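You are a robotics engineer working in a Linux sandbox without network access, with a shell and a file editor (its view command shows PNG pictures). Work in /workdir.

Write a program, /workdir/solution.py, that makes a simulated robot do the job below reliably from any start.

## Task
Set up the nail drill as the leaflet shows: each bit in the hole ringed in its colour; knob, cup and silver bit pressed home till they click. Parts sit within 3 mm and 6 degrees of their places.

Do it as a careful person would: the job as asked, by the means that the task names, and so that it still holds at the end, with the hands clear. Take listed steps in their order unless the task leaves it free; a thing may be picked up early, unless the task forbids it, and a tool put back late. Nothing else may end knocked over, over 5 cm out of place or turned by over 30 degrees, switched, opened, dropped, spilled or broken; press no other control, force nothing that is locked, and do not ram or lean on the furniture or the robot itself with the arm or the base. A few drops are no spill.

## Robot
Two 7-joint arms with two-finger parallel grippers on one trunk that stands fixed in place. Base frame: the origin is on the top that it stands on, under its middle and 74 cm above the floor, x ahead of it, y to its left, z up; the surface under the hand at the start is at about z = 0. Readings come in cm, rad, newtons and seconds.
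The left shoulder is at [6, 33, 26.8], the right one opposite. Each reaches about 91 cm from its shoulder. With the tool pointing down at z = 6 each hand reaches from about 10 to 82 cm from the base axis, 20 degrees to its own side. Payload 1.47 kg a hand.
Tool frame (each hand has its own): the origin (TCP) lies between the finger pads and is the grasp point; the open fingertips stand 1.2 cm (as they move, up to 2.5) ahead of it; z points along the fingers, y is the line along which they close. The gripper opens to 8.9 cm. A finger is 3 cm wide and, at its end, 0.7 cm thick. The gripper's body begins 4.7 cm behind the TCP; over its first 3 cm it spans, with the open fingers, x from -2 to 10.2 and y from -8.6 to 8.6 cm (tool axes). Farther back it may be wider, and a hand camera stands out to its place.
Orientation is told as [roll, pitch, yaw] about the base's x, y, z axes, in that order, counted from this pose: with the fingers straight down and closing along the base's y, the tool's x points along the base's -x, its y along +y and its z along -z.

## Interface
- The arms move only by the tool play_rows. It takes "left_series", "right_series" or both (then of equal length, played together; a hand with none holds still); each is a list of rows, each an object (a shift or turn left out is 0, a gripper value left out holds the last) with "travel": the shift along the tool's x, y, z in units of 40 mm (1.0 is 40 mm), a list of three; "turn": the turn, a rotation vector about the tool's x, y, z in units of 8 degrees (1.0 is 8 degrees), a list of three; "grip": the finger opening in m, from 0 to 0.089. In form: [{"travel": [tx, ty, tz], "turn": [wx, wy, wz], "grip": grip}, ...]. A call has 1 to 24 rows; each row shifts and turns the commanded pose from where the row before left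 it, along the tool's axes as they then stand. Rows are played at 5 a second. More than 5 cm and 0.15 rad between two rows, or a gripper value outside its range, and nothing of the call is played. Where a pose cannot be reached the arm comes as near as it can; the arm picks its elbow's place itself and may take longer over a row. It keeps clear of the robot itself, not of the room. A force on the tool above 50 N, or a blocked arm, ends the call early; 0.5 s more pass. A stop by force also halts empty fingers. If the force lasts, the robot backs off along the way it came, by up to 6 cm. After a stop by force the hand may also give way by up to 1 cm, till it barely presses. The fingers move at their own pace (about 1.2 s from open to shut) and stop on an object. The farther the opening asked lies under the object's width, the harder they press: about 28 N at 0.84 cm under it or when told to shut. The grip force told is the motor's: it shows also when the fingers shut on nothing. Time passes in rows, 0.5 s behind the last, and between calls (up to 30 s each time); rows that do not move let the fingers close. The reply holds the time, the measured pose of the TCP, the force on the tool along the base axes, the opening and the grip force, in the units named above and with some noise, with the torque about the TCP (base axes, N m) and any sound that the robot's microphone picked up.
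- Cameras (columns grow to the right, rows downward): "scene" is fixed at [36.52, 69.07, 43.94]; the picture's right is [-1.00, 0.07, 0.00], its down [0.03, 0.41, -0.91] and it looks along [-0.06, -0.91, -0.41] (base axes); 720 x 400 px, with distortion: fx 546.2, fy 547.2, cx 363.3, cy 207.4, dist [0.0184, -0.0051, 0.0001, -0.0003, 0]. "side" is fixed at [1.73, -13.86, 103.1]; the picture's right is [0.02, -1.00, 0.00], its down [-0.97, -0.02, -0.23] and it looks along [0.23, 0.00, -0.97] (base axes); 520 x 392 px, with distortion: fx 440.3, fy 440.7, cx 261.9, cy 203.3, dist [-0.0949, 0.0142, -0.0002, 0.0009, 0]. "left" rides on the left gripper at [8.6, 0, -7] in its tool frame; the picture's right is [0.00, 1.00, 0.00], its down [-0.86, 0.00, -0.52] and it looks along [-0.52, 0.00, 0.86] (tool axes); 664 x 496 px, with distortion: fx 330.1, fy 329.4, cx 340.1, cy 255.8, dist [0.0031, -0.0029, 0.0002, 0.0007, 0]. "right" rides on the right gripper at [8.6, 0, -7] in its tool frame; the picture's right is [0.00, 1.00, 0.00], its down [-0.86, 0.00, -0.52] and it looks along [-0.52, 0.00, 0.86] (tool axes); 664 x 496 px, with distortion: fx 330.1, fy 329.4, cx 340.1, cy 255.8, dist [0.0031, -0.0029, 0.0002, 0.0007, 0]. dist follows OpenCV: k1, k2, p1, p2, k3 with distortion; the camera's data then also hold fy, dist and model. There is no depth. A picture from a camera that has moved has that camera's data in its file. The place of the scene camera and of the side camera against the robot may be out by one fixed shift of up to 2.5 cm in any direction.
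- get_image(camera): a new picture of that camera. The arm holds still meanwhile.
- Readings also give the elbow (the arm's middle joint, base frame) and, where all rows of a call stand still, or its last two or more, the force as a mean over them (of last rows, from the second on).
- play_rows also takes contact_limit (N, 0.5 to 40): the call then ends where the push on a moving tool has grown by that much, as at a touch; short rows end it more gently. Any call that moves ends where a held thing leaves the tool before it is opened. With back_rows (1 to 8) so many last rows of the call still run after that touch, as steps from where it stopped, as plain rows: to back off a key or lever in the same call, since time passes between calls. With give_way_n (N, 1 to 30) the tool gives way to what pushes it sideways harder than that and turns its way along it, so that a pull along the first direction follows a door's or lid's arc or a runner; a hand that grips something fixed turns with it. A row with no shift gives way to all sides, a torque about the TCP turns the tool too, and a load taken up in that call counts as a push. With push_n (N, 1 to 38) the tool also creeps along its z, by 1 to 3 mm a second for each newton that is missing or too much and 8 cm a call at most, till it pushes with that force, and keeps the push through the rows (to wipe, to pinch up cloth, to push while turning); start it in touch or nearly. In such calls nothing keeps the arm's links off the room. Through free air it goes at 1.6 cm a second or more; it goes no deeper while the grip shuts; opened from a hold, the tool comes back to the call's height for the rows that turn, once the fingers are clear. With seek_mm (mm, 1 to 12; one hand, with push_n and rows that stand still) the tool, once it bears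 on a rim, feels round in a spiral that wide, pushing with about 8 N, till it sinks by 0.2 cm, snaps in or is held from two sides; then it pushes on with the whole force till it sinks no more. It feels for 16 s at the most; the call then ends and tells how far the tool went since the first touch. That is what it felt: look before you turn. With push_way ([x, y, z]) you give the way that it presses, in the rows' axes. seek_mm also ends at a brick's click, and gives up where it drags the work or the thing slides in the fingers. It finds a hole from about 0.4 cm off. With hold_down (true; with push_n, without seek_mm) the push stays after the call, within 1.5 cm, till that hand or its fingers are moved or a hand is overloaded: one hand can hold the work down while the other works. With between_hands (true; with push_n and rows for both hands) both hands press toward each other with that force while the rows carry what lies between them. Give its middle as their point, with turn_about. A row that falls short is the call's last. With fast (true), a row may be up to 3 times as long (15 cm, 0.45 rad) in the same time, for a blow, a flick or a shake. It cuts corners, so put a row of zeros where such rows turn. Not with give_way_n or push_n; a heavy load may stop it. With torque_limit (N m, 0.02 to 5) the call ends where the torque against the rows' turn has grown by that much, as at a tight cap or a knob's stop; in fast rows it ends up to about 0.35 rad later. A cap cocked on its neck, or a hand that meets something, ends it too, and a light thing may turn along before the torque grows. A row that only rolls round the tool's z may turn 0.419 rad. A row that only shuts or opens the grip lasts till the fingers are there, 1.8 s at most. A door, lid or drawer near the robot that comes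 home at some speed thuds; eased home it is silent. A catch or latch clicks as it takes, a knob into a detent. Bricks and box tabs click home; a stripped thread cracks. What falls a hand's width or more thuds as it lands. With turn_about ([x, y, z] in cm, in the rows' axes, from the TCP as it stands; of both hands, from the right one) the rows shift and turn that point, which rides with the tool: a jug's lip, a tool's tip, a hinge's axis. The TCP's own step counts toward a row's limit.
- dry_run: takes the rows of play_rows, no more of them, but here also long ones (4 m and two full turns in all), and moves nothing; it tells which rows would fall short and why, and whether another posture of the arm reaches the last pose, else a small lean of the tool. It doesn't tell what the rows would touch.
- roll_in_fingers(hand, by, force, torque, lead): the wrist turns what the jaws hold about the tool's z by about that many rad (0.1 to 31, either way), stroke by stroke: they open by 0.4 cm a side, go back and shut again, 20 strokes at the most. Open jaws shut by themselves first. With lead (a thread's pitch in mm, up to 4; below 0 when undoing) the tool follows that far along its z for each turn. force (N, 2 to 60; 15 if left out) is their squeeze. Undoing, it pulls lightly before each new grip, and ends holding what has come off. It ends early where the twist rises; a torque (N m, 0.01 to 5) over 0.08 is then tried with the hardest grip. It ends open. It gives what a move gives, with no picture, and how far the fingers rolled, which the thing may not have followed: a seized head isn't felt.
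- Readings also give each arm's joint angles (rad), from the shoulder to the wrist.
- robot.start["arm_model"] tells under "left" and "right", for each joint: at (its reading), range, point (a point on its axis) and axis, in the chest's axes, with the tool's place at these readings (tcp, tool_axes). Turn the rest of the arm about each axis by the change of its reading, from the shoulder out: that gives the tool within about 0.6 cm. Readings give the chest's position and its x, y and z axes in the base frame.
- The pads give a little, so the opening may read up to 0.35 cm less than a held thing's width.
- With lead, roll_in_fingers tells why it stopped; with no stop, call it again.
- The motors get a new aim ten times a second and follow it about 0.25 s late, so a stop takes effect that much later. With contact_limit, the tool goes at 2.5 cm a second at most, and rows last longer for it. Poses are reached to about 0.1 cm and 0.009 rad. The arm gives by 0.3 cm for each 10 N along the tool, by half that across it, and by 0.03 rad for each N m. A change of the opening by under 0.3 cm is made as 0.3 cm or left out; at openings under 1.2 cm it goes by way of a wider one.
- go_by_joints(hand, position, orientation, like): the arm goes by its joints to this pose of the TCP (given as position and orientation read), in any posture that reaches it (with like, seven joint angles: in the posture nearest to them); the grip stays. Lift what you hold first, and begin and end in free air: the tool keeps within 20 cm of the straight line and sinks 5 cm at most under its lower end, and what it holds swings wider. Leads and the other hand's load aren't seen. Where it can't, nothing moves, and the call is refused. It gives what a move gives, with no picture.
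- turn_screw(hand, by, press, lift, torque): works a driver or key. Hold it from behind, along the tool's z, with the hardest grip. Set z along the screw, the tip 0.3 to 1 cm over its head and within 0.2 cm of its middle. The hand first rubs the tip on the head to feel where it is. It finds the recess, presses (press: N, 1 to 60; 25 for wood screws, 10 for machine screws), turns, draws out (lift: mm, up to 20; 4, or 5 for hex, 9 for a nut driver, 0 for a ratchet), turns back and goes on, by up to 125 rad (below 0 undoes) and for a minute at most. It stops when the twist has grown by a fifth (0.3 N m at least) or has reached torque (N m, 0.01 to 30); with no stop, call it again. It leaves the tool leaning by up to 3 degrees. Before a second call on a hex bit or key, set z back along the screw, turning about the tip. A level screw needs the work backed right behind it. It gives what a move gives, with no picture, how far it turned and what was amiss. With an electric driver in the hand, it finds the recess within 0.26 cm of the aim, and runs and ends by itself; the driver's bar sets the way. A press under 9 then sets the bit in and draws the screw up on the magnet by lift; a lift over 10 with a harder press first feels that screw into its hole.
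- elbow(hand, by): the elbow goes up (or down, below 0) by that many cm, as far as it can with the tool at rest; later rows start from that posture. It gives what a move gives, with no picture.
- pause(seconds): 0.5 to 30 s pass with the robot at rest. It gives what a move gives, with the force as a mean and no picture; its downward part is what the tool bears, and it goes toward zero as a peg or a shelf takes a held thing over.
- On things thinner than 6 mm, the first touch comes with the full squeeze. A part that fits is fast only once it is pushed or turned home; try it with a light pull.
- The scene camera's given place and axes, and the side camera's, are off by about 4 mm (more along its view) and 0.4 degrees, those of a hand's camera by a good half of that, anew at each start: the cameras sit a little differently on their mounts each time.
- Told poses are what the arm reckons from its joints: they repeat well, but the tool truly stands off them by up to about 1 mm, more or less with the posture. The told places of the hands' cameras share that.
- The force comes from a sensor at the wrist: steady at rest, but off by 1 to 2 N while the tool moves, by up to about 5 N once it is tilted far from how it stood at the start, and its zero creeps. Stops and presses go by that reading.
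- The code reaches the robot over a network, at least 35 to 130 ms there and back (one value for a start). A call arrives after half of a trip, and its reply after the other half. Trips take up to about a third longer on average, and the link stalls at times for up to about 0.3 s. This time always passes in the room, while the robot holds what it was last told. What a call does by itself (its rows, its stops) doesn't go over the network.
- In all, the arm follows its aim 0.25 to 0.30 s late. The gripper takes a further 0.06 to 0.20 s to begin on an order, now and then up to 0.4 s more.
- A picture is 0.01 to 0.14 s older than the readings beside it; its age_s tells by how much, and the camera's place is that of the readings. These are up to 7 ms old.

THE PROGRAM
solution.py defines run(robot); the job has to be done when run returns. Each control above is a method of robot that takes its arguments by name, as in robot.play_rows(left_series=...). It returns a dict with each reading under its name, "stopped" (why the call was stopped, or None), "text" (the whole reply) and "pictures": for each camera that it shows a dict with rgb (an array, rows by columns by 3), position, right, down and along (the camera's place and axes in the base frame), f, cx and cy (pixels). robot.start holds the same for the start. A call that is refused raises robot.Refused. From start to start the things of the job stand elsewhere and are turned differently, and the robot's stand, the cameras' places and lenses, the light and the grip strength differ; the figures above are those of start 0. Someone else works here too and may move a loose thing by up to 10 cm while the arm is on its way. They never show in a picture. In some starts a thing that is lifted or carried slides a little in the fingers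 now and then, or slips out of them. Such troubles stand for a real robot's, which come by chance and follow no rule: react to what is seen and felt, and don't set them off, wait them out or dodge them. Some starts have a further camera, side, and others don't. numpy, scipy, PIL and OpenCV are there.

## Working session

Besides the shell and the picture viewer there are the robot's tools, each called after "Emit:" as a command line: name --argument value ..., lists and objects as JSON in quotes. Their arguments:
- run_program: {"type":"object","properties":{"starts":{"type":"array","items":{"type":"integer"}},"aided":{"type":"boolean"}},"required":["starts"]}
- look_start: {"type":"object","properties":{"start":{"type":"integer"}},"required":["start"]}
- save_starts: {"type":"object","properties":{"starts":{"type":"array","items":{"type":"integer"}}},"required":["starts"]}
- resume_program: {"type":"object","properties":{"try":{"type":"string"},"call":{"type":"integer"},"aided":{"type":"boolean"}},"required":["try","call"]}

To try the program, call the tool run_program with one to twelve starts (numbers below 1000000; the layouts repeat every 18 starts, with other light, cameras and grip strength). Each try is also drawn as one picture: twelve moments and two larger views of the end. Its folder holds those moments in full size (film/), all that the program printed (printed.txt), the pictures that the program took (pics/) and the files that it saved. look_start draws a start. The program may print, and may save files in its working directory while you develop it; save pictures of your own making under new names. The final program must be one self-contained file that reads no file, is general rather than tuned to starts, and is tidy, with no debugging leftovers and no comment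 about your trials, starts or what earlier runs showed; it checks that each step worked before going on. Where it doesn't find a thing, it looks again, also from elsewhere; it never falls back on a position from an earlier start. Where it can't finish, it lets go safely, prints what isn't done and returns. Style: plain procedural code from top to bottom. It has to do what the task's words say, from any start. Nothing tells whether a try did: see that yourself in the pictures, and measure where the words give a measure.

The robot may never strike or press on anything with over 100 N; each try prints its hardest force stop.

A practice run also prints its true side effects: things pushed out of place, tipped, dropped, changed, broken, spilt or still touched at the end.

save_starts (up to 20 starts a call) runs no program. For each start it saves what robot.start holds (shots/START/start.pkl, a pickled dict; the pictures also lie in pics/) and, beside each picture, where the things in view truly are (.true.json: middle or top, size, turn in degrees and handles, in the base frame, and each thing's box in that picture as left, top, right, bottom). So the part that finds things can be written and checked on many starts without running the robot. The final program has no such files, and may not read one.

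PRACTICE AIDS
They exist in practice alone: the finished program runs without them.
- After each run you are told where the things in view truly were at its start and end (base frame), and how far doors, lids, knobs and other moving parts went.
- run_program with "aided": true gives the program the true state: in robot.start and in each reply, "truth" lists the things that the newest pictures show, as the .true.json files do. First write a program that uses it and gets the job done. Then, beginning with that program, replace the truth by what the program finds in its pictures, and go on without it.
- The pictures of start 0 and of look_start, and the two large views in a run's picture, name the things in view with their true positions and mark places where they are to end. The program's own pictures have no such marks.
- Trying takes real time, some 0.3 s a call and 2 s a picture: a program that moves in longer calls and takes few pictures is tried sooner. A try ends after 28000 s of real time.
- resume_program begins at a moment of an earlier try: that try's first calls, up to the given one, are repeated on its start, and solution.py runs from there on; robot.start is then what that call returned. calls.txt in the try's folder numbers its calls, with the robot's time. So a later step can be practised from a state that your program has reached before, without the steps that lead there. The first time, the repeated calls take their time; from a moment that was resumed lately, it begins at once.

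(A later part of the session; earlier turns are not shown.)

```bash
cd /workdir && cat dev/p9_job.py
```

```text
# ---------------------------------------------------------------- taking a part

def review(view, wanted):
    """Measures the wanted part anew, and follows any other thing that has been moved."""
    for name, pose in list(W["at"].items()):
        if name not in W["in"] and name not in (wanted, "leaflet", "rest"):
            skip = (name,) + BENEATH.get(name, ())
            score, weight = judge([view], name, pose, skip)
            if weight[0] > 1 and (score[0] < 0.2 or name == W["in"].get(wanted)):
                moved = search([view], name, near=middle_of(name, pose), radius=11, least=0.45, loyalty=1.3)
                log("review", name, score, weight, pp(pose), "->", None if moved is None else pp(moved))  #DEV
                if moved is not None:
                    found_at(name, moved)
    middle, holder, pose = middle_of(wanted, W["at"][wanted]), W["in"].get(wanted), None
    if holder == "rack":
        along = apply(inv(W["at"]["rack"]), middle)[0]
        pose = search_rack([view], wanted, [min(RACK_SLOTS, key=lambda x: abs(x - along))], 0.14)
    if pose is None:
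        holder, pose = None, search([view], wanted, near=middle, radius=2)
    if pose is None:
        W["last seen"][wanted] = middle
        pose = search([view], wanted, near=middle, radius=11)
    log("recheck", wanted, round(max(one[0] for one in W["found"]), 2), pp(W["at"][wanted]), "->", None if pose is None else pp(pose))  #DEV
    if pose is None:
        forget(wanted, middle)
        raise Trouble(f"the {wanted} is not where it was")
    found_at(wanted, pose, holder)


def forget(name, near):
    W["at"].pop(name, None)
    W["in"].pop(name, None)
    W["last seen"][name], W["views"] = near, []
    W["unseen"][:] = 1


def is_held(hand, name):
    return abs(W["width"][hand] - GRIPS[kind(name)][2] + 0.1) < 0.45


def fetch(name, place):
    """Takes up a part so that it can be brought to its place."""
    for _ in range(4):
        plan = plan_fetch(name, W["at"][name], place)
        if plan["cost"] > 9:
            plan = min(plan, plan_fetch(name, W["at"][name], None), key=lambda one: one["cost"] + 5 * (one is not plan))
        hand, opening = plan["hand"], plan["opening"]
        log("plan", name, hand, round(plan["cost"], 1), round(opening, 1), pp(plan["hold"]))  #DEV
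        if not np.isfinite(plan["cost"]):
            raise Trouble(f"there is no way to take the {name}")
        W["trying"] = hand, plan["path"][1]
        park(other_hand(hand), W["at"][name][:3, 3])
        if abs(W["width"][hand] - opening) > 0.3:
            set_width(hand, opening)
        travel(hand, plan["q"])
        review(look(hand), name)
        pose = spun_like(name, W["at"][name], plan["path"][1] @ inv(plan["hold"]))
        path = pick_paths(pose[None], plan["hold"][None])[0]
        near = np.linalg.norm(path[0, 1, :3, 3] - plan["path"][1, :3, 3]) < 1.5
        if near and np.linalg.norm(turn_between(path[0, 1], plan["path"][1])) < 0.2 and np.isfinite(
                hand_costs(path, opening, obstacles((name,)))[0]):
            break
    else:
        raise Trouble(f"the {name} cannot be come at")
    above, tool = path[0]
    touch = is_lying(pose) and GRIPS[kind(name)][2] < 2
    move(hand, (between(above, tool, 0.25), 1.5))
    reply = move(hand, (shifted(tool, Z * 0.6), 0.5), (shifted(tool, Z * -0.4 * touch), 0.12 if touch else 0.2), contact_limit=5)
    log("pick landing", W["tool"][hand][:3, 3] - tool[:3, 3])  #DEV
    if W["tool"][hand][2, 3] > tool[2, 3] + 0.4:
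        move(hand, (above, 1.5))
        raise Trouble(f"the fingers met something over the {name}: {reply['stopped']}")
    grip = inv(W["tool"][hand]) @ pose
    set_width(hand, 0)
    if not is_held(hand, name):
        set_width(hand, opening)
        move(hand, (above, 1.5))
        raise Trouble(f"the fingers did not close on the {name}")
    W["held"][hand] = name, between(inv(plan["hold"]), grip, 0.5)
    del W["at"][name]
    W["in"].pop(name, None)
    rise = above[:3, 3] - tool[:3, 3]
    steady(move(hand, (shifted(W["tool"][hand], 0.35 * rise), 0.5), (shifted(W["tool"][hand], rise), 1.5)), name)


def steady(reply, name):
    if reply["stopped"]:
        raise Trouble(f"stopped with the {name}: {reply['stopped']}")


def rise_clear(hand, height):
    """Straight up; the first step takes up what the arm has given under a push."""
    tool = W["tool"][hand]
    move(hand, (shifted(tool, Z * 1.4), 1.5))
    move(hand, (shifted(W["tool"][hand], Z * (tool[2, 3] + height - W["tool"][hand][2, 3])), 1.5))


def lay_aside(hand, name, place):
    """Leaves the held part on the table, where it can be taken in a better way."""
    plan = plan_aside(hand, name, place)
    if not np.isfinite(plan["cost"]):
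        raise Trouble(f"there is no room to lay the {name} down")
    log("aside", name, round(plan["cost"], 1), pp(plan["path"][1]))  #DEV
    W["trying"] = hand, plan["path"][1]
    park(other_hand(hand))
    travel(hand, plan["q"])
    set_down(hand, plan["path"][1])


def set_down(hand, tool):
    """Lowers the held part until it touches, and leaves it there."""
    move(hand, (shifted(tool, Z * 0.7), 0.4), (shifted(tool, Z * -0.5), 0.12), contact_limit=4)
    name, grip = W["held"].pop(hand)
    found_at(name, W["tool"][hand] @ grip)
    W["last seen"][name] = W["at"][name][:3, 3]
    set_width(hand, GRIPS[kind(name)][2] + LET_GO)
    rise_clear(hand, 5)


# ---------------------------------------------------------------- measuring a part against its seat

def watch(hand, name, place, high, low, anew=False):
    """Brings the other hand's camera to where it sees the part and its seat from a second side, or from a new one.

    The working hand will go between the tool poses high and low.
    """
    before = (W["tool"][other_hand(hand)] @ W["mount"][other_hand(hand)])[:3, 3]
    pose, mouth = shifted(home(place), high[:3, 3] - low[:3, 3]), apply(home(place), Z * place["depth"])
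    own = (high @ W["mount"][hand])[:3, 3] - mouth
    distance = 18 + 1.1 * model(name)["reach"]
    slabs, eyes, costs = hand_slabs(high, W["width"][hand]) + occluders(), [], []
    points = np.vstack([pose[:3, 3], mouth + 0.2 * Z, apply(pose, model(name)["skin"])])
    for bearing in np.arange(20) * np.pi / 10:
        for rise, farther in ((0.35, 0), (0.55, 0), (0.8, 0), (0.45, 8), (0.7, 8)):
            eyes.append(mouth + (distance + farther) * (rot(Z * bearing) @ rot(-Y * rise) @ X))
            unseen = blocked(points, eyes[-1], slabs).any(1)
            across = abs(np.sin(bearing - np.arctan2(own[1], own[0])))
            costs.append(6 * unseen[2:].mean() + 4 * unseen[:2].sum() + 5 * (1 - across) ** 1.5 + farther / 5
                         + anew * np.clip(12 - 0.8 * np.linalg.norm(eyes[-1] - before), 0, 8))
    tools = np.concatenate([viewpoints(other_hand(hand), eye, mouth + 1.5 * Z, 8) for eye in eyes])
    sink = low[:3, 3] - W["tool"][hand][:3, 3]
    wrist = arm_balls(hand, link_poses(hand, W["q"][hand]))[0, 17:]
    reserved = hand_slabs(low, W["width"][hand]) + [post(ball + sink - 4 * Z, ball, 4.5) for ball in wrist]
    crossed = np.maximum(0, SIDE[hand] * (apply(tools, [-25 * Z])[:, 0, 1] - mouth[1]))
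    if not stand_at(other_hand(hand), tools, np.repeat(costs, 8) + crossed / 8, reserved):
        print(f"the {name} is watched by one camera only")
    log("watch cost", round(costs[np.linalg.norm(np.array(eyes) - (W["tool"][other_hand(hand)] @ W["mount"][other_hand(hand)])[:3, 3], axis=1).argmin()], 1), "of", round(min(costs), 1))  #DEV


def tool_for(hand, place, height, aim=(0, 0)):
    """The tool pose that holds the part square over its seat, at a height."""
    name, grip = W["held"][hand]
    return spun_like(name, home(place), W["tool"][hand] @ grip) @ frame((*aim, height)) @ inv(grip)


def height_over(hand, place):
    return (inv(home(place)) @ W["tool"][hand] @ W["held"][hand][1])[2, 3]


def track(views, name, pose, axes, slack, stray, others, tries):
    """Fits a thing from its expected pose and from others round it; gives the best and how well that is borne out.

    Slack tells how far it is likely to be off along and about the axes, and stray how far after a mishap.
    """
    found = []
    for count in range(tries):
        off = W["dice"].normal(0, stray) * (count > 1)
        start = axes @ frame(off[:3], off[3:]) @ inv(axes) @ pose
        fitted, borne, total = fit(views, name, start, np.divide(stray if count else slack, 3), axes,
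                                   others=others, spans=(10, 6, 3, 2))
        colour, seen = np.array([agreement(view, name, fitted[None], 0 * open_pixels(view), others) for view in views])[..., 0].T
        score = borne * (colour @ seen / (seen.sum() + 0.01)) ** 0.5 * min(1, total / 60)
        change = inv(axes) @ fitted @ inv(pose) @ axes
        surprise = np.sum((np.r_[change[:3, 3], turn_between(np.eye(4), change)] / np.add(slack, 0.003)) ** 2)
        found.append((score * (0.8 + 0.2 * np.exp(-surprise / 8)) * (0.95 if count else 1), score, fitted, count, borne, total))
        if count == 0 and found[0][0] > 0.72:
            break
    best = max(found, key=lambda one: one[0])
    log("    track", name, np.round([best[1], best[4], best[5]], 2), "try", best[3], "first", round(found[0][1], 2), "moved", (inv(axes) @ best[2] @ inv(pose) @ axes)[:3, 3], np.degrees(turn_between(pose, best[2]) @ axes[:3, :3]))  #DEV
    return best[2], best[1]


def look_at_seat(hand, name, place, pose):
    """Pictures of both hands' cameras, brought into accord by how each shows the part's holder."""
    holder, views = place["holder"], [{**look(one), "shadow": 0.8} for one in (hand, other_hand(hand))]
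    others = occluders((holder, name)) + slabs_of(name, pose) * (name != "hood")
    axes = W["at"][holder] @ frame(model(holder)["middle"])
    slack = np.array((0.2, 0.2, 0.15, 0, 0, 0.02 * (holder != "cup")) if holder != "handpiece" else (0.2, 0.2, 0.2, 0.03, 0.03, 0))
    seen, score = track(views, holder, W["at"][holder], axes, slack, 3 * slack, others, 5)
    if score < 0.25:
        seen = search(views, "base", 2, W["at"]["base"][:3, 3], 11)
        if seen is not None:
            found_at("base", seen)
        raise Trouble(f"the {holder} is not where it was")
    mouth = seen @ place["foot"] @ frame(Z * place["depth"])
    own = align([(views[0], holder, seen)], (0.06, 0.06, 0.06, 0.002, 0.002, 0.002), mouth, others, (4, 3, 2))[0]
    place_at(holder, shifted(seen, (own @ mouth - mouth)[:3, 3]))
    slack = np.array((0.2, 0.2, 0.2, 0.008, 0.008, 0.008))
    seen = track(views[1:], holder, W["at"][holder], views[1]["camera"], slack, 1.5 * slack, others, 6)[0]
    log("    view shifts", (own @ mouth - mouth)[:3, 3], (seen @ inv(W["at"][holder]) @ mouth - mouth)[:3, 3])  #DEV
    views[1]["camera"] = W["at"][holder] @ inv(seen) @ views[1]["camera"]
    return views


def shows_closed_end(views, cup):
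    """Whether the pictures show the cup's upper end, and no dark mouth in it."""
    centre, rim = (apply(cup, circle(radius) + 4.4 * Z) for radius in (0.6, 1.47))
    darker = []
    for view in views:
        covered = hidden(view, centre, occluders(("cup",))) | (sample(view["free"], project(view, centre)) < 0.5)
        if not covered.any() and unit(view["camera"][:3, 3] - centre[0]) @ cup[:3, 2] > 0.2:
            inner, outer = (np.median(sample(shades(view), project(view, ring))[:, 0]) for ring in (centre, rim))
            darker.append(outer - inner)
    log("  mouth", np.round(darker, 2))  #DEV
    return max(darker, default=1) < 0.4


def upended(name, pose):
    return pose @ frame(2 * model(name)["middle"], np.pi * X)


def measure_grip(hand, place, least=0.3):
    """Finds how the part sits in the fingers; tells how well the pictures bear that out."""
    name, grip = W["held"][hand]
    if not is_held(hand, name):
        raise Trouble(f"the {name} left the fingers")
    pose, angular = W["tool"][hand] @ grip, name in ("block", "hood")
    views = look_at_seat(hand, name, place, pose)
    axes, slack = pose @ frame(Z * GRIPS[kind(name)][0]), (0.1, 0.06, 0.1, 0.02, 0.035, 0.015 * angular)
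    seen, score = track(views, name, pose, axes, slack, (0.3, 0.15, 0.4, 0.06, 0.1, 0.03 * angular), occluders(), 12)
    if score < 0.42:
        wide = track(views, name, pose, axes, slack, (0.7, 0.15, 0.8, 0.15, 0.45, 0.03 * angular), occluders(), 40)
        if wide[1] > max(0.45, score + 0.13):
            seen, score = wide
    keep(views, [(name, seen), (place["holder"], W["at"][place["holder"]])])  #DEV
    if score > least:
        seen = upended(name, seen) if name == "cup" and shows_closed_end(views, seen) else seen
        W["held"][hand] = name, inv(W["tool"][hand]) @ seen
    log("  part vs seat", round(score, 2), pp(inv(home(place)) @ W["tool"][hand] @ W["held"][hand][1]))  #DEV
    return score


def off_axis(hand, place):
    """How far the held part's foot is off the seat's axis."""
    return np.linalg.norm(apply(inv(home(place)) @ W["tool"][hand] @ W["held"][hand][1], [0 * Z, Z])[:, :2], axis=1).max()


def has_slid(hand, grip):
    """Whether the held part sits so unlike an earlier grip that its way has to be planned anew."""
    change = inv(grip) @ W["held"][hand][1]
    return change[2, 2] < 0.985 or np.linalg.norm(change[:3, 3]) > 1.2


def measure_seated(hand, name, place):
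    """Finds a part that has been let go at its seat; tells how high it stands over it."""
    angular = name in ("block", "hood")
    slack, stray = (0.1, 0.1, 0.15, 0.03, 0.03, 0.01 * angular), (0.15, 0.15, 0.5, 0.06, 0.06, 0.02 * angular)
    for least in (0.45, 0.4, 0.35):
        views = look_at_seat(hand, name, place, W["at"][name])
        axes = W["at"][name] @ frame(Z * place["depth"])
        seen, score = track(views, name, W["at"][name], axes, slack, stray, occluders((name,)), 10)
        keep(views, [(name, seen), (place["holder"], W["at"][place["holder"]])])  #DEV
        log("PLACED", name, round(score, 2), pp(inv(home(place)) @ seen))  #DEV
        offset = inv(home(place)) @ seen
        if name == "cup" and score > 0.3 and shows_closed_end(views, seen):
            found_at(name, upended(name, seen))
            raise Trouble("the cup stands upside down")
        if score > least and np.linalg.norm(apply(offset, Z * place["depth"])[:2]) < 0.4:
            W["at"][name] = seen if name == "handpiece" else frame(seen[:3, 3], Z * yaw_of(seen))
            return offset[2, 3] + angular * max(0, 7.5 * abs(offset[2, 0]) - 0.1)
        if least > 0.35:
            watch(hand, name, place, W["tool"][hand], shifted(W["tool"][hand], -4.5 * Z), anew=True)
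    forget(name, seen[:3, 3])
    raise Trouble(f"the {name} is not seen in its place")


# ---------------------------------------------------------------- putting a part in its place

def bring_over(hand, name, place, limit):
    """Carries a part over its seat, with the other hand watching; if that costs over the limit, it is laid aside."""
    for _ in range(3):
        grip = W["held"][hand][1]
        cost, paths, q = plan_placing(hand, name, inv(grip)[None], place)
        if cost[0] > limit:
            break
        W["trying"] = hand, paths[0, 1]
        park(other_hand(hand))
        travel(hand, q[0])
        for anew in (False, True):
            watch(hand, name, place, tool_for(hand, place, place["depth"] + 0.7), tool_for(hand, place, 0), anew)
            if measure_grip(hand, place) > 0.35:
                break
        path = np.array([[tool_for(hand, place, place["depth"] + 4.5), tool_for(hand, place, lowest(hand, place))]])
        if not has_slid(hand, grip) and np.isfinite(hand_costs(path, W["width"][hand] + LET_GO, obstacles((name,)))[0]):
            return steady(move(hand, (tool_for(hand, place, place["depth"] + 4), 0.8)), name)
    lay_aside(hand, name, place)
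    raise Trouble(f"the {name} has to be taken anew")


def lowest(hand, place):
    """How near to its seat the held part can be brought."""
    name, grip = W["held"][hand]
    return short_by(name, inv(grip)[None], place)[0]


def downward(hand, place):
    return (W["tool"][hand][:3, :3].T @ -home(place)[:3, 2]).tolist()


def insert(hand, name, place):
    """Lowers a part into or onto its seat by feel, aiming anew where it lands on the rim."""
    depth, slim, grip = place["depth"], name.endswith("bit"), W["held"][hand][1]
    for aim in np.array([(0, 0), (0, 0), (1, 0), (-1, 0), (0, 0.8), (0, -0.8), (0, 0)]) * (0.15 if slim else 0.06):
        for _ in range(3):
            if has_slid(hand, grip):
                raise Trouble(f"the {name} has slid in the fingers")
            if move(hand, (tool_for(hand, place, depth + 0.8), 0.5), contact_limit=6)["stopped"] == "out of reach":
                raise Trouble(f"the arm does not get the {name} to its place")
            measure_grip(hand, place)
            if off_axis(hand, place) < 0.2:
                break
        end = lowest(hand, place) if lowest(hand, place) > 0.2 else -0.25
        legs = [(depth + 0.35, 0.25), (max(depth - 0.5, end), 0.12)]
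        legs += [(height, step) for height, step in ((end + 0.55, 0.3), (end, 0.12)) if height < depth - 0.5]
        move(hand, *[(tool_for(hand, place, height, aim), step) for height, step in legs], contact_limit=7)
        log("  inserted to", round(height_over(hand, place), 2), "short", round(lowest(hand, place), 2), "of", depth, pp(inv(home(place)) @ W["tool"][hand] @ W["held"][hand][1]))  #DEV
        if height_over(hand, place) > depth - 0.3 and is_held(hand, name) and not slim:
            reply = play(hand, [{}] * 4, push_n=8, seek_mm=3, push_way=downward(hand, place))
            log("  sought to", round(height_over(hand, place), 2), pp(inv(home(place)) @ W["tool"][hand] @ W["held"][hand][1]), said(reply))  #DEV
        if height_over(hand, place) < depth - 0.3:
            if measure_grip(hand, place, 0.45) <= 0.45 or off_axis(hand, place) < 0.4 and height_over(hand, place) < depth - 0.2:
                return
        rise_clear(hand, max(1.4, depth + 0.6 - height_over(hand, place)))
    raise Trouble(f"the {name} does not go in")


def press_on_top(hand, name, place, force):
    """Pushes a part that stands in its seat with the fingertips."""
    width, pose = max(0.0, GRIPS[kind(name)][2] - 1.3) * (name == "cup"), home(place)
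    top = apply(W["at"][name], Z * model(name)["edge"][:, 2].max())
    holds = np.array([frame(turn=Y * (np.pi - tilt)) @ frame(-Z * fingertip(width)) for tilt in (0, -0.1, 0.1)])
    paths = pick_paths(frame(top + 0.3 * Z, pose[:3, :3]) @ spins(name), holds)
    cost, paths, q = best_paths(hand, paths, width, obstacles((name,)), np.array([[0], [1], [1]]))
    if np.isfinite(cost.min()):
        park(other_hand(hand))
        travel(hand, q[cost.argmin()])
        set_width(hand, width)
        tool = paths[cost.argmin(), 1]
        move(hand, (shifted(tool, Z * 0.3), 0.5), (shifted(tool, Z * -0.8), 0.12), contact_limit=4)
        reply = play(hand, [{}] * 8, push_n=force, push_way=downward(hand, place))
        log("  pressed on top", force, W["tool"][hand][:3, 3] - tool[:3, 3], said(reply)[1:])  #DEV
        rise_clear(hand, 4)
        set_width(hand, GRIPS[kind(name)][2] + GAPE)
        watch(hand, name, place, W["tool"][hand], W["tool"][hand])


def deliver(hand, name, place):
    """Puts the held part home, lets go and checks it; one that stands proud is pushed again."""
    clicks = W["clicks"]
    insert(hand, name, place)
    for force in (10, 18, 28):
        if hand in W["held"]:
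            for push in (22, 34) if place["click"] else (force,):
                if W["clicks"] == clicks if place["click"] else height_over(hand, place) > lowest(hand, place) + 0.2:
                    reply = play(hand, [{}] * 8, push_n=push, push_way=downward(hand, place))
                    log("  pressed", push, "to", round(height_over(hand, place), 2), said(reply)[1:])  #DEV
            short, grip = lowest(hand, place), W["held"].pop(hand)[1]
            found_at(name, spun_like(name, home(place), W["tool"][hand] @ grip), place["holder"])
            set_width(hand, GRIPS[kind(name)][2] + LET_GO)
            rise_clear(hand, 6.5 if name in ("hood", "handpiece") else 4.5)
        else:
            press_on_top(hand, name, place, force + 10)
        proud = measure_seated(hand, name, place)
        if proud < 0.3 and W["clicks"] > clicks if place["click"] else proud < 0.2:
            return
        if force < 28 and not place["click"]:
            tool = shifted(W["at"][name] @ inv(grip), Z * max(0, short - proud))
            move(hand, (shifted(tool, Z * 3.5), 1.5))
            move(hand, (tool, 0.3), contact_limit=5)
            set_width(hand, 0)
            W["held"][hand] = name, inv(W["tool"][hand]) @ W["at"].pop(name)
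    W["faults"].append(f"the {name} is not pressed home")


def recover():
    """Lifts a held part clear after a mishap, and notes if it has left the fingers."""
    for hand, (name, _) in list(W["held"].items()):
        set_width(hand, 0)
        if not is_held(hand, name):
            forget(name, W["tool"][hand][:3, 3])
            del W["held"][hand]
            set_width(hand, GRIPS[kind(name)][2] + GAPE)
        if free_room(hand, W["q"][hand], obstacles((name,)))[0] < 2.5:
            rise_clear(hand, 6)


def set_in(name, place):
    """Gets one part into its place, in several attempts if need be."""
    W["failed"] = {hand: [] for hand in HANDS}
    for attempt in range(10):
        try:
            if not W["held"]:
                if attempt in (3, 5) and name in W["at"]:
                    W["mistaken"] += [(name, middle_of(name, W["at"][name]))] * (attempt == 5)
                    forget(name, W["at"][name][:3, 3])
                hunt([name], W["last seen"].get(name, W["at"]["base"][:3, 3]), 15)
                if name not in W["at"]:
                    return W["faults"].append(f"the {name} is not found")
                fetch(name, place)
            hand = next(iter(W["held"]))
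            bring_over(hand, name, place, 9 + 2 * attempt)
            return deliver(hand, name, place)
        except Trouble as trouble:
            log("TROUBLE", trouble)  #DEV
            print(trouble)
            if "trying" in W:
                hand, tool = W.pop("trying")
                W["failed"][hand].append(tool)
            recover()
    raise Trouble(f"the {name} could not be set in")


def ring_colours(view, block):
    """The colour of each ring on the block at a pose, in the order of the holes; None if they are not all there."""
    rings = np.c_[HOLES, [BLOCK_TOP] * len(HOLES)][:, None] + circle(0.55)
    pixels = project(view, apply(fit([view], "block", block, ON_TOP)[0], rings))
    tints = np.median(sample(shades(view), pixels), axis=1)[:, 1:]
    unlike = np.linalg.norm(tints[:, None] - [COLOURS[colour][1:3] for colour in RINGS], axis=2)
    holes, chosen = linear_sum_assignment(unlike ** 2)
    log("rings", [RINGS[i] for i in chosen], unlike[holes, chosen], tints.ravel())  #DEV
    return [RINGS[i] for i in chosen] if unlike[holes, chosen].max() < 0.6 else None


def read_rings():
    """The seat of each bit, by the colours of the rings; a block that sits the wrong way round is turned."""
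    for turn in (0, 0.4, 0.2):
        block = W["at"].get("block")
        if block is not None and look_closely(apply(block, Z * BLOCK_TOP), [rot(Z * (turn + i * np.pi / 4)) @ X for i in range(8)], 22):
            colours = ring_colours(W["views"][-1], block)
            if colours:
                return {colour + " bit": seat("block", hole, BLOCK_TOP, 1.5) for colour, hole in zip(colours, HOLES)}
            if ring_colours(W["views"][-1], reversed_pose("block", block)):
                found_at("block", reversed_pose("block", block))
                set_in("block", SEATS["block"])
    raise Trouble("the rings on the block cannot be read")


def let_go_safely():
    """Puts down whatever is still held."""
    for hand, (name, grip) in list(W["held"].items()):
        try:
            lay_aside(hand, name, None)
        except Trouble:
            set_down(hand, shifted(W["tool"][hand], -Z * apply(W["tool"][hand] @ grip, model(name)["skin"])[:, 2].min()))


SEATS = {"block": seat("base", RECESS, BASE_TOP, 0.6),
         "orange sleeve 1": seat("block", PEGS[0], BLOCK_TOP + 1.4, 1.4, hole=False),
         "purple sleeve 1": seat("block", PEGS[2], BLOCK_TOP + 1.4, 1.4, hole=False),
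         "orange sleeve 2": seat("block", PEGS[1], BLOCK_TOP + 1.4, 1.4, hole=False),
         "purple sleeve 2": seat("block", PEGS[3], BLOCK_TOP + 1.4, 1.4, hole=False),
         "hood": seat("block", (0, 0), BLOCK_TOP, 1.4, hole=False),
         "knob": seat("base", SHAFT, BASE_TOP + 1, 0.95, hole=False, click=True),
         "brush": seat("base", BRUSH_HOLE, BASE_TOP, 1.8),
         "cup": seat("base", WELL, BASE_TOP, 0.8, click=True),
         "handpiece": seat("cup", (0, 0), 4.4, 4),
         "silver bit": seat("handpiece", (0, 0), 12, 1.6, click=True)}
BITS = ["red bit", "blue bit", "green bit", "yellow bit", "pink bit", "white bit"]


def run(robot):
    steps, seats = ["block"] + BITS + list(SEATS)[1:], dict(SEATS)
    if not resumed(robot):  #DEV
        begin(robot)
    else:  #DEV
        steps = W.get("steps") or [name for name in steps if name not in W["done"]]  #DEV
        seats.update(W.get("seats") or {c + " bit": seat("block", HOLES[i], BLOCK_TOP, 1.5) for i, c in enumerate("green yellow pink blue white red".split())}, **SEATS)  #DEV
    try:
        if not RESUME:  #DEV
            survey()
            steps[1:7] = sorted(BITS, key=lambda name: not is_lying(W["at"].get(name, np.eye(4))))
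        while steps:
            W["steps"], W["seats"] = steps, seats  #DEV
            checkpoint()  #DEV
            if steps[0] not in seats:
                seats.update(read_rings())
            if seats[steps[0]]["holder"] not in W["at"]:
                raise Trouble(f"the {steps[0]} has nothing to go into")
            set_in(steps[0], seats[steps[0]])
            steps.pop(0)
        for hand in HANDS:
            park(hand)
    except Trouble as trouble:
        W["faults"].append(str(trouble))
        let_go_safely()
    except Exception:  #DEV
        log(_tb.format_exc())  #DEV
    faults = W["faults"] + [f"the {name} is not set in" for name in steps]
    print("Not done: " + "; ".join(faults) if faults else "The nail drill is set up.")
    log("END", faults[:3], len(faults))  #DEV
```

```bash
cd /workdir && cat dev/p1_kin.py dev/p2_models.py
```

```text
"""Sets up the nail drill station as its leaflet shows. Lengths are in cm, angles in rad."""
import cv2
import numpy as np
from scipy import ndimage
from scipy.optimize import linear_sum_assignment
from scipy.spatial.transform import Rotation

HANDS = ("left", "right")
SIDE = {"left": 1, "right": -1}
X, Y, Z = np.eye(3)
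TOOL_DOWN = np.diag([-1.0, 1.0, -1.0])
OPEN = 8.9
ELBOW_RESERVE = 0.1
W = {}


# ---------------------------------------------------------------- geometry

def unit(v):
    return v / np.linalg.norm(v, axis=-1, keepdims=True)


def rot(vector):
    return Rotation.from_rotvec(vector).as_matrix()


def frame(place=(0, 0, 0), turn=(0, 0, 0)):
    """A pose from a place and a rotation vector or matrix."""
    pose = np.eye(4)
    pose[:3, :3] = rot(turn) if np.ndim(turn) == 1 else turn
    pose[:3, 3] = place
    return pose


def axis_frame(place, axis):
    """A pose whose z is the axis and whose y is level."""
    z = unit(np.asarray(axis, float))
    y = unit(np.cross(Z, z)) if abs(z[2]) < 0.999 else unit(np.cross(z, X))
    return frame(place, np.column_stack([np.cross(y, z), y, z]))


def inv(pose):
    return np.linalg.inv(pose)


def apply(pose, points):
    return np.asarray(points, float) @ np.swapaxes(pose[..., :3, :3], -1, -2) + (
        pose[:3, 3] if pose.ndim == 2 else pose[:, None, :3, 3])


def shifted(pose, shift):
    pose = pose.copy()
    pose[..., :3, 3] += shift
    return pose


def turn_between(a, b):
    return Rotation.from_matrix(b[..., :3, :3] @ np.swapaxes(a[..., :3, :3], -1, -2)).as_rotvec()


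def between(a, b, share):
    return frame(a[:3, 3] + share * (b[:3, 3] - a[:3, 3]), rot(share * turn_between(a, b)) @ a[:3, :3])


def circle(radius, count=12):
    return radius * rot(np.outer(np.arange(count) * 2 * np.pi / count, Z)) @ X


def yaw_of(pose):
    return np.arctan2(pose[1, 0], pose[0, 0])


def wrap(angle):
    return (angle + np.pi) % (2 * np.pi) - np.pi


# ---------------------------------------------------------------- the arms

# Balls that cover the upright right arm: link, place from the shoulder, radius.
ARM_BALLS = np.array([
    (1, 0, 0, -7, 5), (1, 0, 0, 0, 5), (1, 0, 4, 0, 5),
    (2, 0, 8, 0, 5), (2, 0, 8, 7, 5), (2, 0, 8, 13, 5), (2, 0, 4, 13, 5), (2, 0, 0, 14, 5),
    (3, 0, 0, 19, 4.8), (3, 2, 0, 24, 4.8), (3, 5.2, 0, 29.3, 5), (3, 5.2, -3, 29.3, 5),
    (4, 5.2, -7, 29.3, 4.8), (4, 1.5, -7, 34, 4.8), (4, -2.5, -6, 39, 4.8), (4, -2.5, -1, 40, 4.8),
    (4, -2.5, 0, 45, 4.6), (5, -2.5, 0, 50, 4.4), (5, -2.5, -4, 54, 3.8), (5, -2.5, -6.5, 59, 3.6),
    (5, -2.5, -6, 63.5, 4.2), (6, -2.5, 0, 63.5, 4.6), (6, -6.5, 0, 63.5, 4.6), (6, -10.1, 0, 61, 4.4),
    (6, -10.1, 0, 65, 4.4), (6, -10.1, 0, 69, 4.4)])
# Balls that cover the gripper's body and its camera, in the tool frame.
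BODY_BALLS = np.array(
    [(0, 0, -16, 4.4), (0, 1.6, -12, 4), (0, -1.6, -12, 4)]
    + [(0, y, -8, 3.2) for y in (-2.7, 0, 2.7)] + [(0, y, -6.2, 1.9) for y in (-3.6, 0, 3.6)]
    + [(-4.4, y, z, 1.9) for y in (-1, 1) for z in (-9, -12)]
    + [(8.6, 0, -7, 2.0), (9.6, 0, -8.6, 2.0), (6.5, 0, -9.5, 1.1), (4.6, 0, -10.7, 1.1)])


def fingertip(width):
    """How far the fingertips stand ahead of the TCP at an opening."""
    return np.sqrt(30.25 - (width / 2 - 0.9) ** 2) - 2.98


def finger_poses(width):
    """The two fingers in the tool frame: the origin at the pad's tip, y along the finger and z outward."""
    return [frame((0.07, side * width / 2, fingertip(width) - 0.12), np.column_stack([-side * X, Z, side * Y]))
            for side in (-1, 1)]


def hand_balls(width):
    """Balls that cover the hand at an opening, in the tool frame; the fingers come last."""
    tip, y = fingertip(width), width / 2
    finger = [(x, y + 0.33, tip - z, 0.33) for x in (-1.25, -0.62, 0, 0.62, 1.25) for z in (0.33, 1.0, 1.8, 2.7, 3.6)]
    finger += [(x, y + 0.85, tip - z, 0.5) for x in (-0.4, 0.4) for z in (1.3, 2.2, 3.2)]
    finger += [(x, y + 1.2, tip - 4.8, 0.9) for x in (-0.7, 0.7)]
    finger += [(0, y + 2.8, tip - 6.0, 1.2), (0, 5.0 + 0.42 * width * (1 - width / 33), tip - 7.4, 1.3)]
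    finger = np.array(finger)
    return np.vstack([BODY_BALLS, finger, finger * (1, -1, 1, 1)])


def link_poses(hand, q):
    """How each link stands against the upright arm, for many postures at once."""
    arm = W["arm"][hand]
    q = np.atleast_2d(q)
    step = np.tile(np.eye(4), (len(q), 7, 1, 1))
    step[..., :3, :3] += np.sin(q)[..., None, None] * arm["k"] + (1 - np.cos(q))[..., None, None] * arm["kk"]
    step[..., :3, 3] = arm["point"] - (step[..., :3, :3] @ arm["point"][..., None])[..., 0]
    for i in range(1, 7):
        step[:, i] = step[:, i - 1] @ step[:, i]
    return step


def read_arms(start):
    """Turns the told arm model back to the upright posture."""
    W["arm"] = {}
    for hand in HANDS:
        told = start["arm_model"][hand]
        axis, point = unit(np.array(told["axis"])), np.array(told["point"]) + start["chest position"]
        tool = frame(np.add(told["tcp"], start["chest position"]),
                     Rotation.from_matrix(np.transpose(told["tool_axes"])).as_matrix())
        for i in range(7):
            back = frame(point[i]) @ frame(turn=-told["at"][i] * axis[i]) @ frame(-point[i])
            axis[i + 1:], point[i + 1:] = axis[i + 1:] @ back[:3, :3].T, apply(back, point[i + 1:])
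            tool = back @ tool
        k = np.array([np.cross(np.eye(3), a) for a in axis])
        W["arm"][hand] = dict(axis=axis, point=point, tool=tool, k=k, kk=k @ k, range=np.array(told["range"]).T)
        W["arm"][hand]["range"][1, 3] -= ELBOW_RESERVE


def tool_poses(hand, q):
    return link_poses(hand, q)[:, 6] @ W["arm"][hand]["tool"]


def arm_balls(hand, links):
    arm = W["arm"][hand]
    centres = np.c_[ARM_BALLS[:, 1:4] * (1, arm["axis"][0, 2], 1) + arm["point"][0], np.ones(len(ARM_BALLS))]
    return (links[:, ARM_BALLS[:, 0].astype(int) - 1] @ centres[..., None])[..., :3, 0]


def solve(hand, goals, q, rounds):
    """Damped least squares from postures q to tool poses; tells which of them arrived."""
    arm = W["arm"][hand]
    low, high = arm["range"] + [[0.06], [-0.06]]
    for step in range(rounds + 1):
        links = link_poses(hand, q)
        tool = links[:, 6] @ arm["tool"]
        miss = np.c_[goals[..., :3, 3] - tool[:, :3, 3], 20 * turn_between(tool, goals)]
        if step == rounds:
            return q, np.abs(miss).max(1) < 0.1
        axes = (links[..., :3, :3] @ arm["axis"][..., None])[..., 0]
        points = (links[..., :3, :3] @ arm["point"][..., None])[..., 0] + links[..., :3, 3]
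        effect = np.concatenate([np.cross(axes, tool[:, None, :3, 3] - points), 20 * axes], 2)
        effect *= np.clip(np.minimum(q - low, high - q) / 0.3, 0.3, 1)[..., None]
        change = (effect @ np.linalg.solve(effect.transpose(0, 2, 1) @ effect + 2 * np.eye(6), miss[..., None]))[..., 0]
        change *= np.clip(np.minimum(q - low, high - q) / 0.3, 0.3, 1)
        q = np.clip(q + change / np.maximum(1, np.abs(change).max(1, keepdims=True) / 0.6), low, high)


def first_guesses(hand, goals):
    """For each tool pose, postures with the elbow upright or leaning and the wrist either way round."""
    arm = W["arm"][hand]
    wrist = goals[:, :3, 3] - 25 * goals[:, :3, 2] - arm["point"][0]
    heading = np.arctan2(wrist[:, 1], wrist[:, 0]) * arm["axis"][0, 2]
    stretch = np.clip(np.linalg.norm(wrist, axis=1) / 64, 0.2, 0.98)
    bend = 2 * np.arccos(stretch) + 0.3
    lift = np.pi / 2 - np.arcsin(unit(wrist)[:, 2]) - np.arccos(stretch)
    guesses = []
    for lean, flip in ((0, 0), (0.8, 0), (-0.8, 0), (0, 1.7), (0, -1.7), (0.8, -1.7), (-0.8, 1.7)):
        q = np.zeros((len(goals), 7))
        q[:, 0], q[:, 1], q[:, 2], q[:, 3], q[:, 4] = heading - lean, lift, lean, bend, flip
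        q[:, 5] = np.pi - bend - lift
        rest = turn_between(tool_poses(hand, q), goals)
        q[:, 6] = np.sum(rest * goals[:, :3, 2], 1) * arm["axis"][6, 2]
        guesses.append(np.clip(q, *(arm["range"] + [[0.2], [-0.2]])))
    return np.stack(guesses, 1)


# ---------------------------------------------------------------- the things

# A thing is made of pieces. A piece is a profile of (radius, height, colour of the band that ends there),
# swept round a rectangular core; it stands as it does in the finished set-up, with its foot at the origin.

def piece(profile, core=(0, 0), at=(0, 0, 0), turn=(0, 0, 0), solid=True, outer=True):
    return dict(profile=profile, core=np.array(core, float), place=frame(at, turn), solid=solid, outer=solid and outer)


def box(length, width, height, rounding, colour, top=None, **where):
    core = (length / 2 - rounding, width / 2 - rounding)
    profile = [(-min(core), 0, ""), (rounding, 0, colour), (rounding, height, colour), (-min(core), height, top or colour)]
    return piece(profile, core, **where)


def mark(at, bands, core=(0, 0)):
    """Flat bands on a top: the radius at which each begins and its colour."""
    ends = [radius for radius, _ in bands[1:]] + [-min(core)]
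    profile = [(bands[0][0] + 0.1, 0, ""), (bands[0][0], 0, "")]
    return piece(profile + [(end, 0, colour) for end, (_, colour) in zip(ends, bands)], core, at, solid=False)


def turned(colour, *outline):
    """A solid of revolution from radii and heights."""
    return piece([(0, outline[0][1], "")] + [(r, z, colour) for r, z in outline] + [(0, outline[-1][1], colour)])


def bit(colour, *head):
    return [turned("steel", (0.09, 0), (0.15, 0.08), (0.15, head[0][1])), turned(colour, *head)]


def sleeve(colour):
    return [piece([(0, 0, ""), (0.53, 0, "hollow")]
                  + [(r, z, colour) for r, z in ((0.65, 0), (0.65, 1.58), (0.57, 1.77), (0.38, 1.88), (0, 1.9))])]


BASE_TOP, BLOCK_TOP = 5.0, 2.0
RECESS, SHAFT, WELL, BRUSH_HOLE = (-3.8, 2.0), (8.55, -3.9), (8.55, 2.4), (-10.0, -4.0)
HOLES = [(x, y) for y in (1.5, -1.5) for x in (-5.8, -2.9, 0.0)]
PEGS = [(x, y) for y in (1.5, -1.5) for x in (2.9, 5.8)]
RACK_SLOTS, RACK_TOP, RACK_DEPTH = [-11.2 + 3.2 * i for i in range(8)], 2.0, 1.4
LEAN = np.radians(32)

SHAPES = {
    "finger": [box(2.92, 3.6, 0.2, 0.27, "dark", at=(0, -1.9, 0)), box(3.15, 3.8, 0.49, 0.33, "dark", at=(0, -1.9, 0.2)),
               box(1.55, 4.5, 0.69, 0.55, "dark", at=(0, -3.04, 0.69))],
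    "base": [box(25, 13, BASE_TOP, 0.65, "shade", "white"),
             mark((-0.8, -3.9, BASE_TOP), [(0.01, "dark")], (5.48, 1.48)),
             mark((*RECESS, BASE_TOP), [(0.1, "shade")], (7.48, 2.48)),
             mark((*WELL, BASE_TOP), [(1.85, "shade")]), mark((*BRUSH_HOLE, BASE_TOP), [(0.65, "dark")]),
             piece([(0.3, 0, ""), (0.3, 1.0, ""), (0, 1.0, "")], at=(*SHAFT, BASE_TOP))],
    "leaflet": [box(42, 31, 0.4, 0.05, "print", at=(0, 8.3, 13.1), turn=X * (np.pi / 2 - LEAN)),
                box(42, 10, 7, 0.05, "", at=(0, 9.5, 0)), box(42, 5, 16, 0.05, "", at=(0, 13.5, 0)),
                box(42, 19, 1, 0.05, "", at=(0, 10, 0))],
    "rack": [box(26, 4.4, RACK_TOP, 0.3, "wood")] + [mark((x, 0, RACK_TOP), [(0.31, "funnel")]) for x in RACK_SLOTS[1:-1]],
    "rest": [box(8, 4, 0.6, 0.1, "grey")]
            + [box(1.1, 3.2, 1.35, 0.05, "", at=(x, 0, 0)) for x in (-3.2, 3.2)],
    "block": [box(15, 5, BLOCK_TOP, 0.3, "slate")]
             + [mark((x, y, BLOCK_TOP), [(0.755, "ring"), (0.333, "hole")]) for x, y in HOLES]
             + [piece([(0.51, 0, ""), (0.51, 1.08, "slate"), (0.36, 1.4, "slate"), (0, 1.4, "grey")],
                      at=(x, y, BLOCK_TOP), outer=False) for x, y in PEGS],
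    "hood": [box(15.7, 5.7, 5.5, 0.1, "clear")],
    "green bit": bit("green", (0.4, 2.63), (0.5, 2.8), (0.5, 3.7), (0.42, 4.15), (0.27, 4.5), (0.08, 4.7)),
    "yellow bit": bit("yellow", (0.45, 2.6), (0.5, 2.72), (0.5, 4.28), (0.43, 4.4)),
    "pink bit": bit("pink", (0.41, 2.63), (0.45, 2.8), (0.45, 3.35), (0.22, 4.22), (0.1, 4.3)),
    "white bit": bit("shade", (0.28, 2.63), (0.36, 2.85), (0.4, 3.42), (0.31, 3.9), (0.07, 4.4)),
    "blue bit": bit("blue", *[(0.55 * np.sin(a), 3.15 - 0.55 * np.cos(a)) for a in np.linspace(0.28, 3.0, 10)]),
    "red bit": bit("red", (0.55, 2.6), (0.6, 2.72), (0.6, 3.6), (0.55, 3.7)),
    "silver bit": bit("steel", (0.3, 2.63), (0.35, 2.75), (0.35, 4.0), (0.28, 4.1)),
    "brush": [turned("magenta", (0.53, 0), (0.6, 0.17), (0.6, 4.58), (0.5, 4.72)), turned("brass", (0.48, 4.72), (0.57, 6.2))],
    "purple sleeve": sleeve("purple"),
    "orange sleeve": sleeve("orange"),
    "knob": [piece([(0, 0, ""), (1.38, 0, "knurl"), (1.38, 1.3, "knurl"), (1.35, 1.5, "rose"), (1.2, 1.65, "rose"),
                    (0, 1.7, "rose")])],
    "cup": [piece([(0, 0, ""), (1.72, 0, "dark"), (1.8, 0.08, "rim"), (1.8, 0.36, "rim"), (1.8, 4.27, "dark"),
                   (1.65, 4.4, "dark"), (1.25, 4.4, "dark"), (0, 4.4, "hole")])],
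    "handpiece": [turned("rose", (1.1, 0), (1.2, 0.12), (1.2, 7.8)),
                  piece([(1.2, 7.8, ""), (1.13, 9.0, "dark"), (0.92, 10.35, "dark"), (0.9, 10.4, "")]),
                  piece([(0.86, 10.4, ""), (0.72, 11.88, "steel"), (0.66, 12, "steel"), (0.29, 12, "steel"),
                         (0.175, 11.88, "funnel"), (0, 11.88, "hole")])],
}

# The colour by which each thing is looked for.
KEYS = {"base": "white", "leaflet": "print", "rack": "wood", "rest": "grey", "block": "slate", "hood": "clear",
        "white bit": "shade", "silver bit": "steel", "brush": "magenta", "knob": "rose", "cup": "dark", "handpiece": "rose"}
KEYS.update({name: name.split()[0] for name in SHAPES if name not in KEYS})
# The ways in which each thing can rest: its tilt in degrees, and its height over the top; first as it is laid out.
RESTS = {name: [(0, 0)] for name in SHAPES}
RESTS.update({name: [(84, 0)] for name in SHAPES if name.endswith("bit")})
RESTS.update({name: [(0, 0), (90, 0), (180, 0)] for name in ("knob", "purple sleeve", "orange sleeve")})
RESTS.update({"red bit": [(90, 0), (81, 0)], "blue bit": [(82.5, 0)], "brush": [(90, 0)], "cup": [(90, 0), (0, 0), (180, 0)],
              "handpiece": [(90, 0.6), (90, 0)]})
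BENEATH = {"handpiece": ("rest",)}
TOPS = {"base": BASE_TOP, "block": BLOCK_TOP, "hood": 5.5}
# How far a thing on a level top may be off its first estimate: three shifts and three turns.
ON_TOP = (1, 1, 0.02, 0, 0, 0.3)
IN_HOLE = (0.2, 0.2, 0.03, 0.06, 0.06, 0)
RACKED = ["green bit", "yellow bit", "pink bit", "brush", "red bit", "blue bit", "white bit", "silver bit"]


def outline(core, radius, step):
    """Points round a rounded rectangle: their share of the core and their outward direction."""
    share, outward = [], []
    corners = np.array([(1, 1), (-1, 1), (-1, -1), (1, -1), (1, 1)])
    arc = 8 if radius > 0.45 else 4 if radius > 0.12 else 1
    for k in range(4):
        angles = np.pi / 2 * (k + np.arange(arc + 1) / arc)
        straight = int(np.ceil(2 * core[k % 2] / step))
        share += [corners[k]] * arc + list(np.linspace(corners[k], corners[k + 1], straight, endpoint=False))
        outward += [(np.cos(a), np.sin(a)) for a in list(angles[:-1]) + [angles[-1]] * straight]
    return np.array(share, float), np.array(outward)


def mesh(part):
    """The faces of a piece and those of its edges that can show in a picture."""
    core, profile = part["core"], part["profile"]
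    radius = max(r for r, _, _ in profile)
    step = np.clip((core.max() + radius) / 7, 0.22, 2.0)
    rings, colours = [profile[0][:2]], []
    for (r0, z0, _), (r1, z1, colour) in zip(profile, profile[1:]):
        count = int(np.hypot(r1 - r0, z1 - z0) / step + 0.999)
        rings += list(np.linspace((r0, z0), (r1, z1), count + 1)[1:])
        colours += [colour] * count
    r, z = np.array(rings).T[..., None, None]
    share, outward = outline(core, radius, step)
    flat = share * np.maximum(core + np.minimum(r, 0), 0) + outward * np.maximum(r, 0)
    corner = apply(part["place"], np.concatenate([flat, z + 0 * flat[..., :1]], -1))
    after = np.roll(corner, -1, 1)
    centre = (corner[1:] + corner[:-1] + after[1:] + after[:-1]) / 4
    area = np.linalg.norm(np.cross(after[1:] - corner[:-1], corner[1:] - after[:-1]), axis=-1) / 2
    side = unit(outward + np.roll(outward, -1, 0)) * np.diff(z, axis=0)
    normal = unit(np.concatenate([side, -np.diff(r, axis=0) + 0 * side[..., :1]], -1)) @ part["place"][:3, :3].T
    colour = np.broadcast_to(np.array(colours)[:, None], area.shape)
    face = np.arange(area.size).reshape(area.shape)
    start = np.vstack([corner[1:-1].reshape(-1, 3), after[:-1].reshape(-1, 3)])
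    end = np.vstack([after[1:-1].reshape(-1, 3), after[1:].reshape(-1, 3)])
    one, two = np.r_[face[:-1].ravel(), face.ravel()], np.r_[face[1:].ravel(), np.roll(face, -1, 1).ravel()]
    centre, normal, colour = centre.reshape(-1, 3), normal.reshape(-1, 3), colour.ravel()
    bend = np.sum(normal[one] * normal[two], 1)
    drawn = (colour[one] != "") | (colour[two] != "")
    sharp = (colour[one] != colour[two]) | (bend < 0.6)
    keep = drawn & (sharp | (bend < 0.9999)) & (np.linalg.norm(end - start, axis=1) > 0.01)
    return dict(centre=centre, normal=normal, colour=colour, area=area.ravel(), edge=(start + end)[keep] / 2,
                along=(end - start)[keep], one=normal[one[keep]], two=normal[two[keep]], sharp=sharp[keep],
                outer=np.full(keep.sum(), part["outer"]))


def kind(name):
    return name.rstrip(" 12")


def model(name):
    """The pieces of a thing joined, with the boxes that hold them and a few points on its skin."""
    models = W.setdefault("models", {})
    if kind(name) not in models:
        parts = SHAPES[kind(name)]
        meshes = [mesh(part) for part in parts]
        joined = {key: np.concatenate([one[key] for one in meshes]) for key in meshes[0]}
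        joined["bulk"], owners = [], []
        for part in parts:
            radii, heights = np.array([band[:2] for band in part["profile"]]).T
            owners.append(len(joined["bulk"]) if part["solid"] else 0)
            if part["solid"]:
                size = (*(2 * (part["core"] + radii.max())), np.ptp(heights))
                joined["bulk"].append((part["place"] @ frame(Z * heights.min()), size, radii.max()))
        joined["slabs"] = [slab(*bulk) for bulk in joined["bulk"]]
        joined["edge owner"] = np.repeat(owners, [len(one["edge"]) for one in meshes])
        joined["face owner"] = np.repeat(owners, [len(one["centre"]) for one in meshes])
        joined["skin"] = joined["edge"][np.linspace(0, len(joined["edge"]) - 1, 80).astype(int)]
        joined["middle"] = (joined["centre"].min(0) + joined["centre"].max(0)) / 2
        joined["reach"] = np.linalg.norm(joined["edge"] - joined["middle"], axis=1).max()
        models[kind(name)] = joined
    return models[kind(name)]
```

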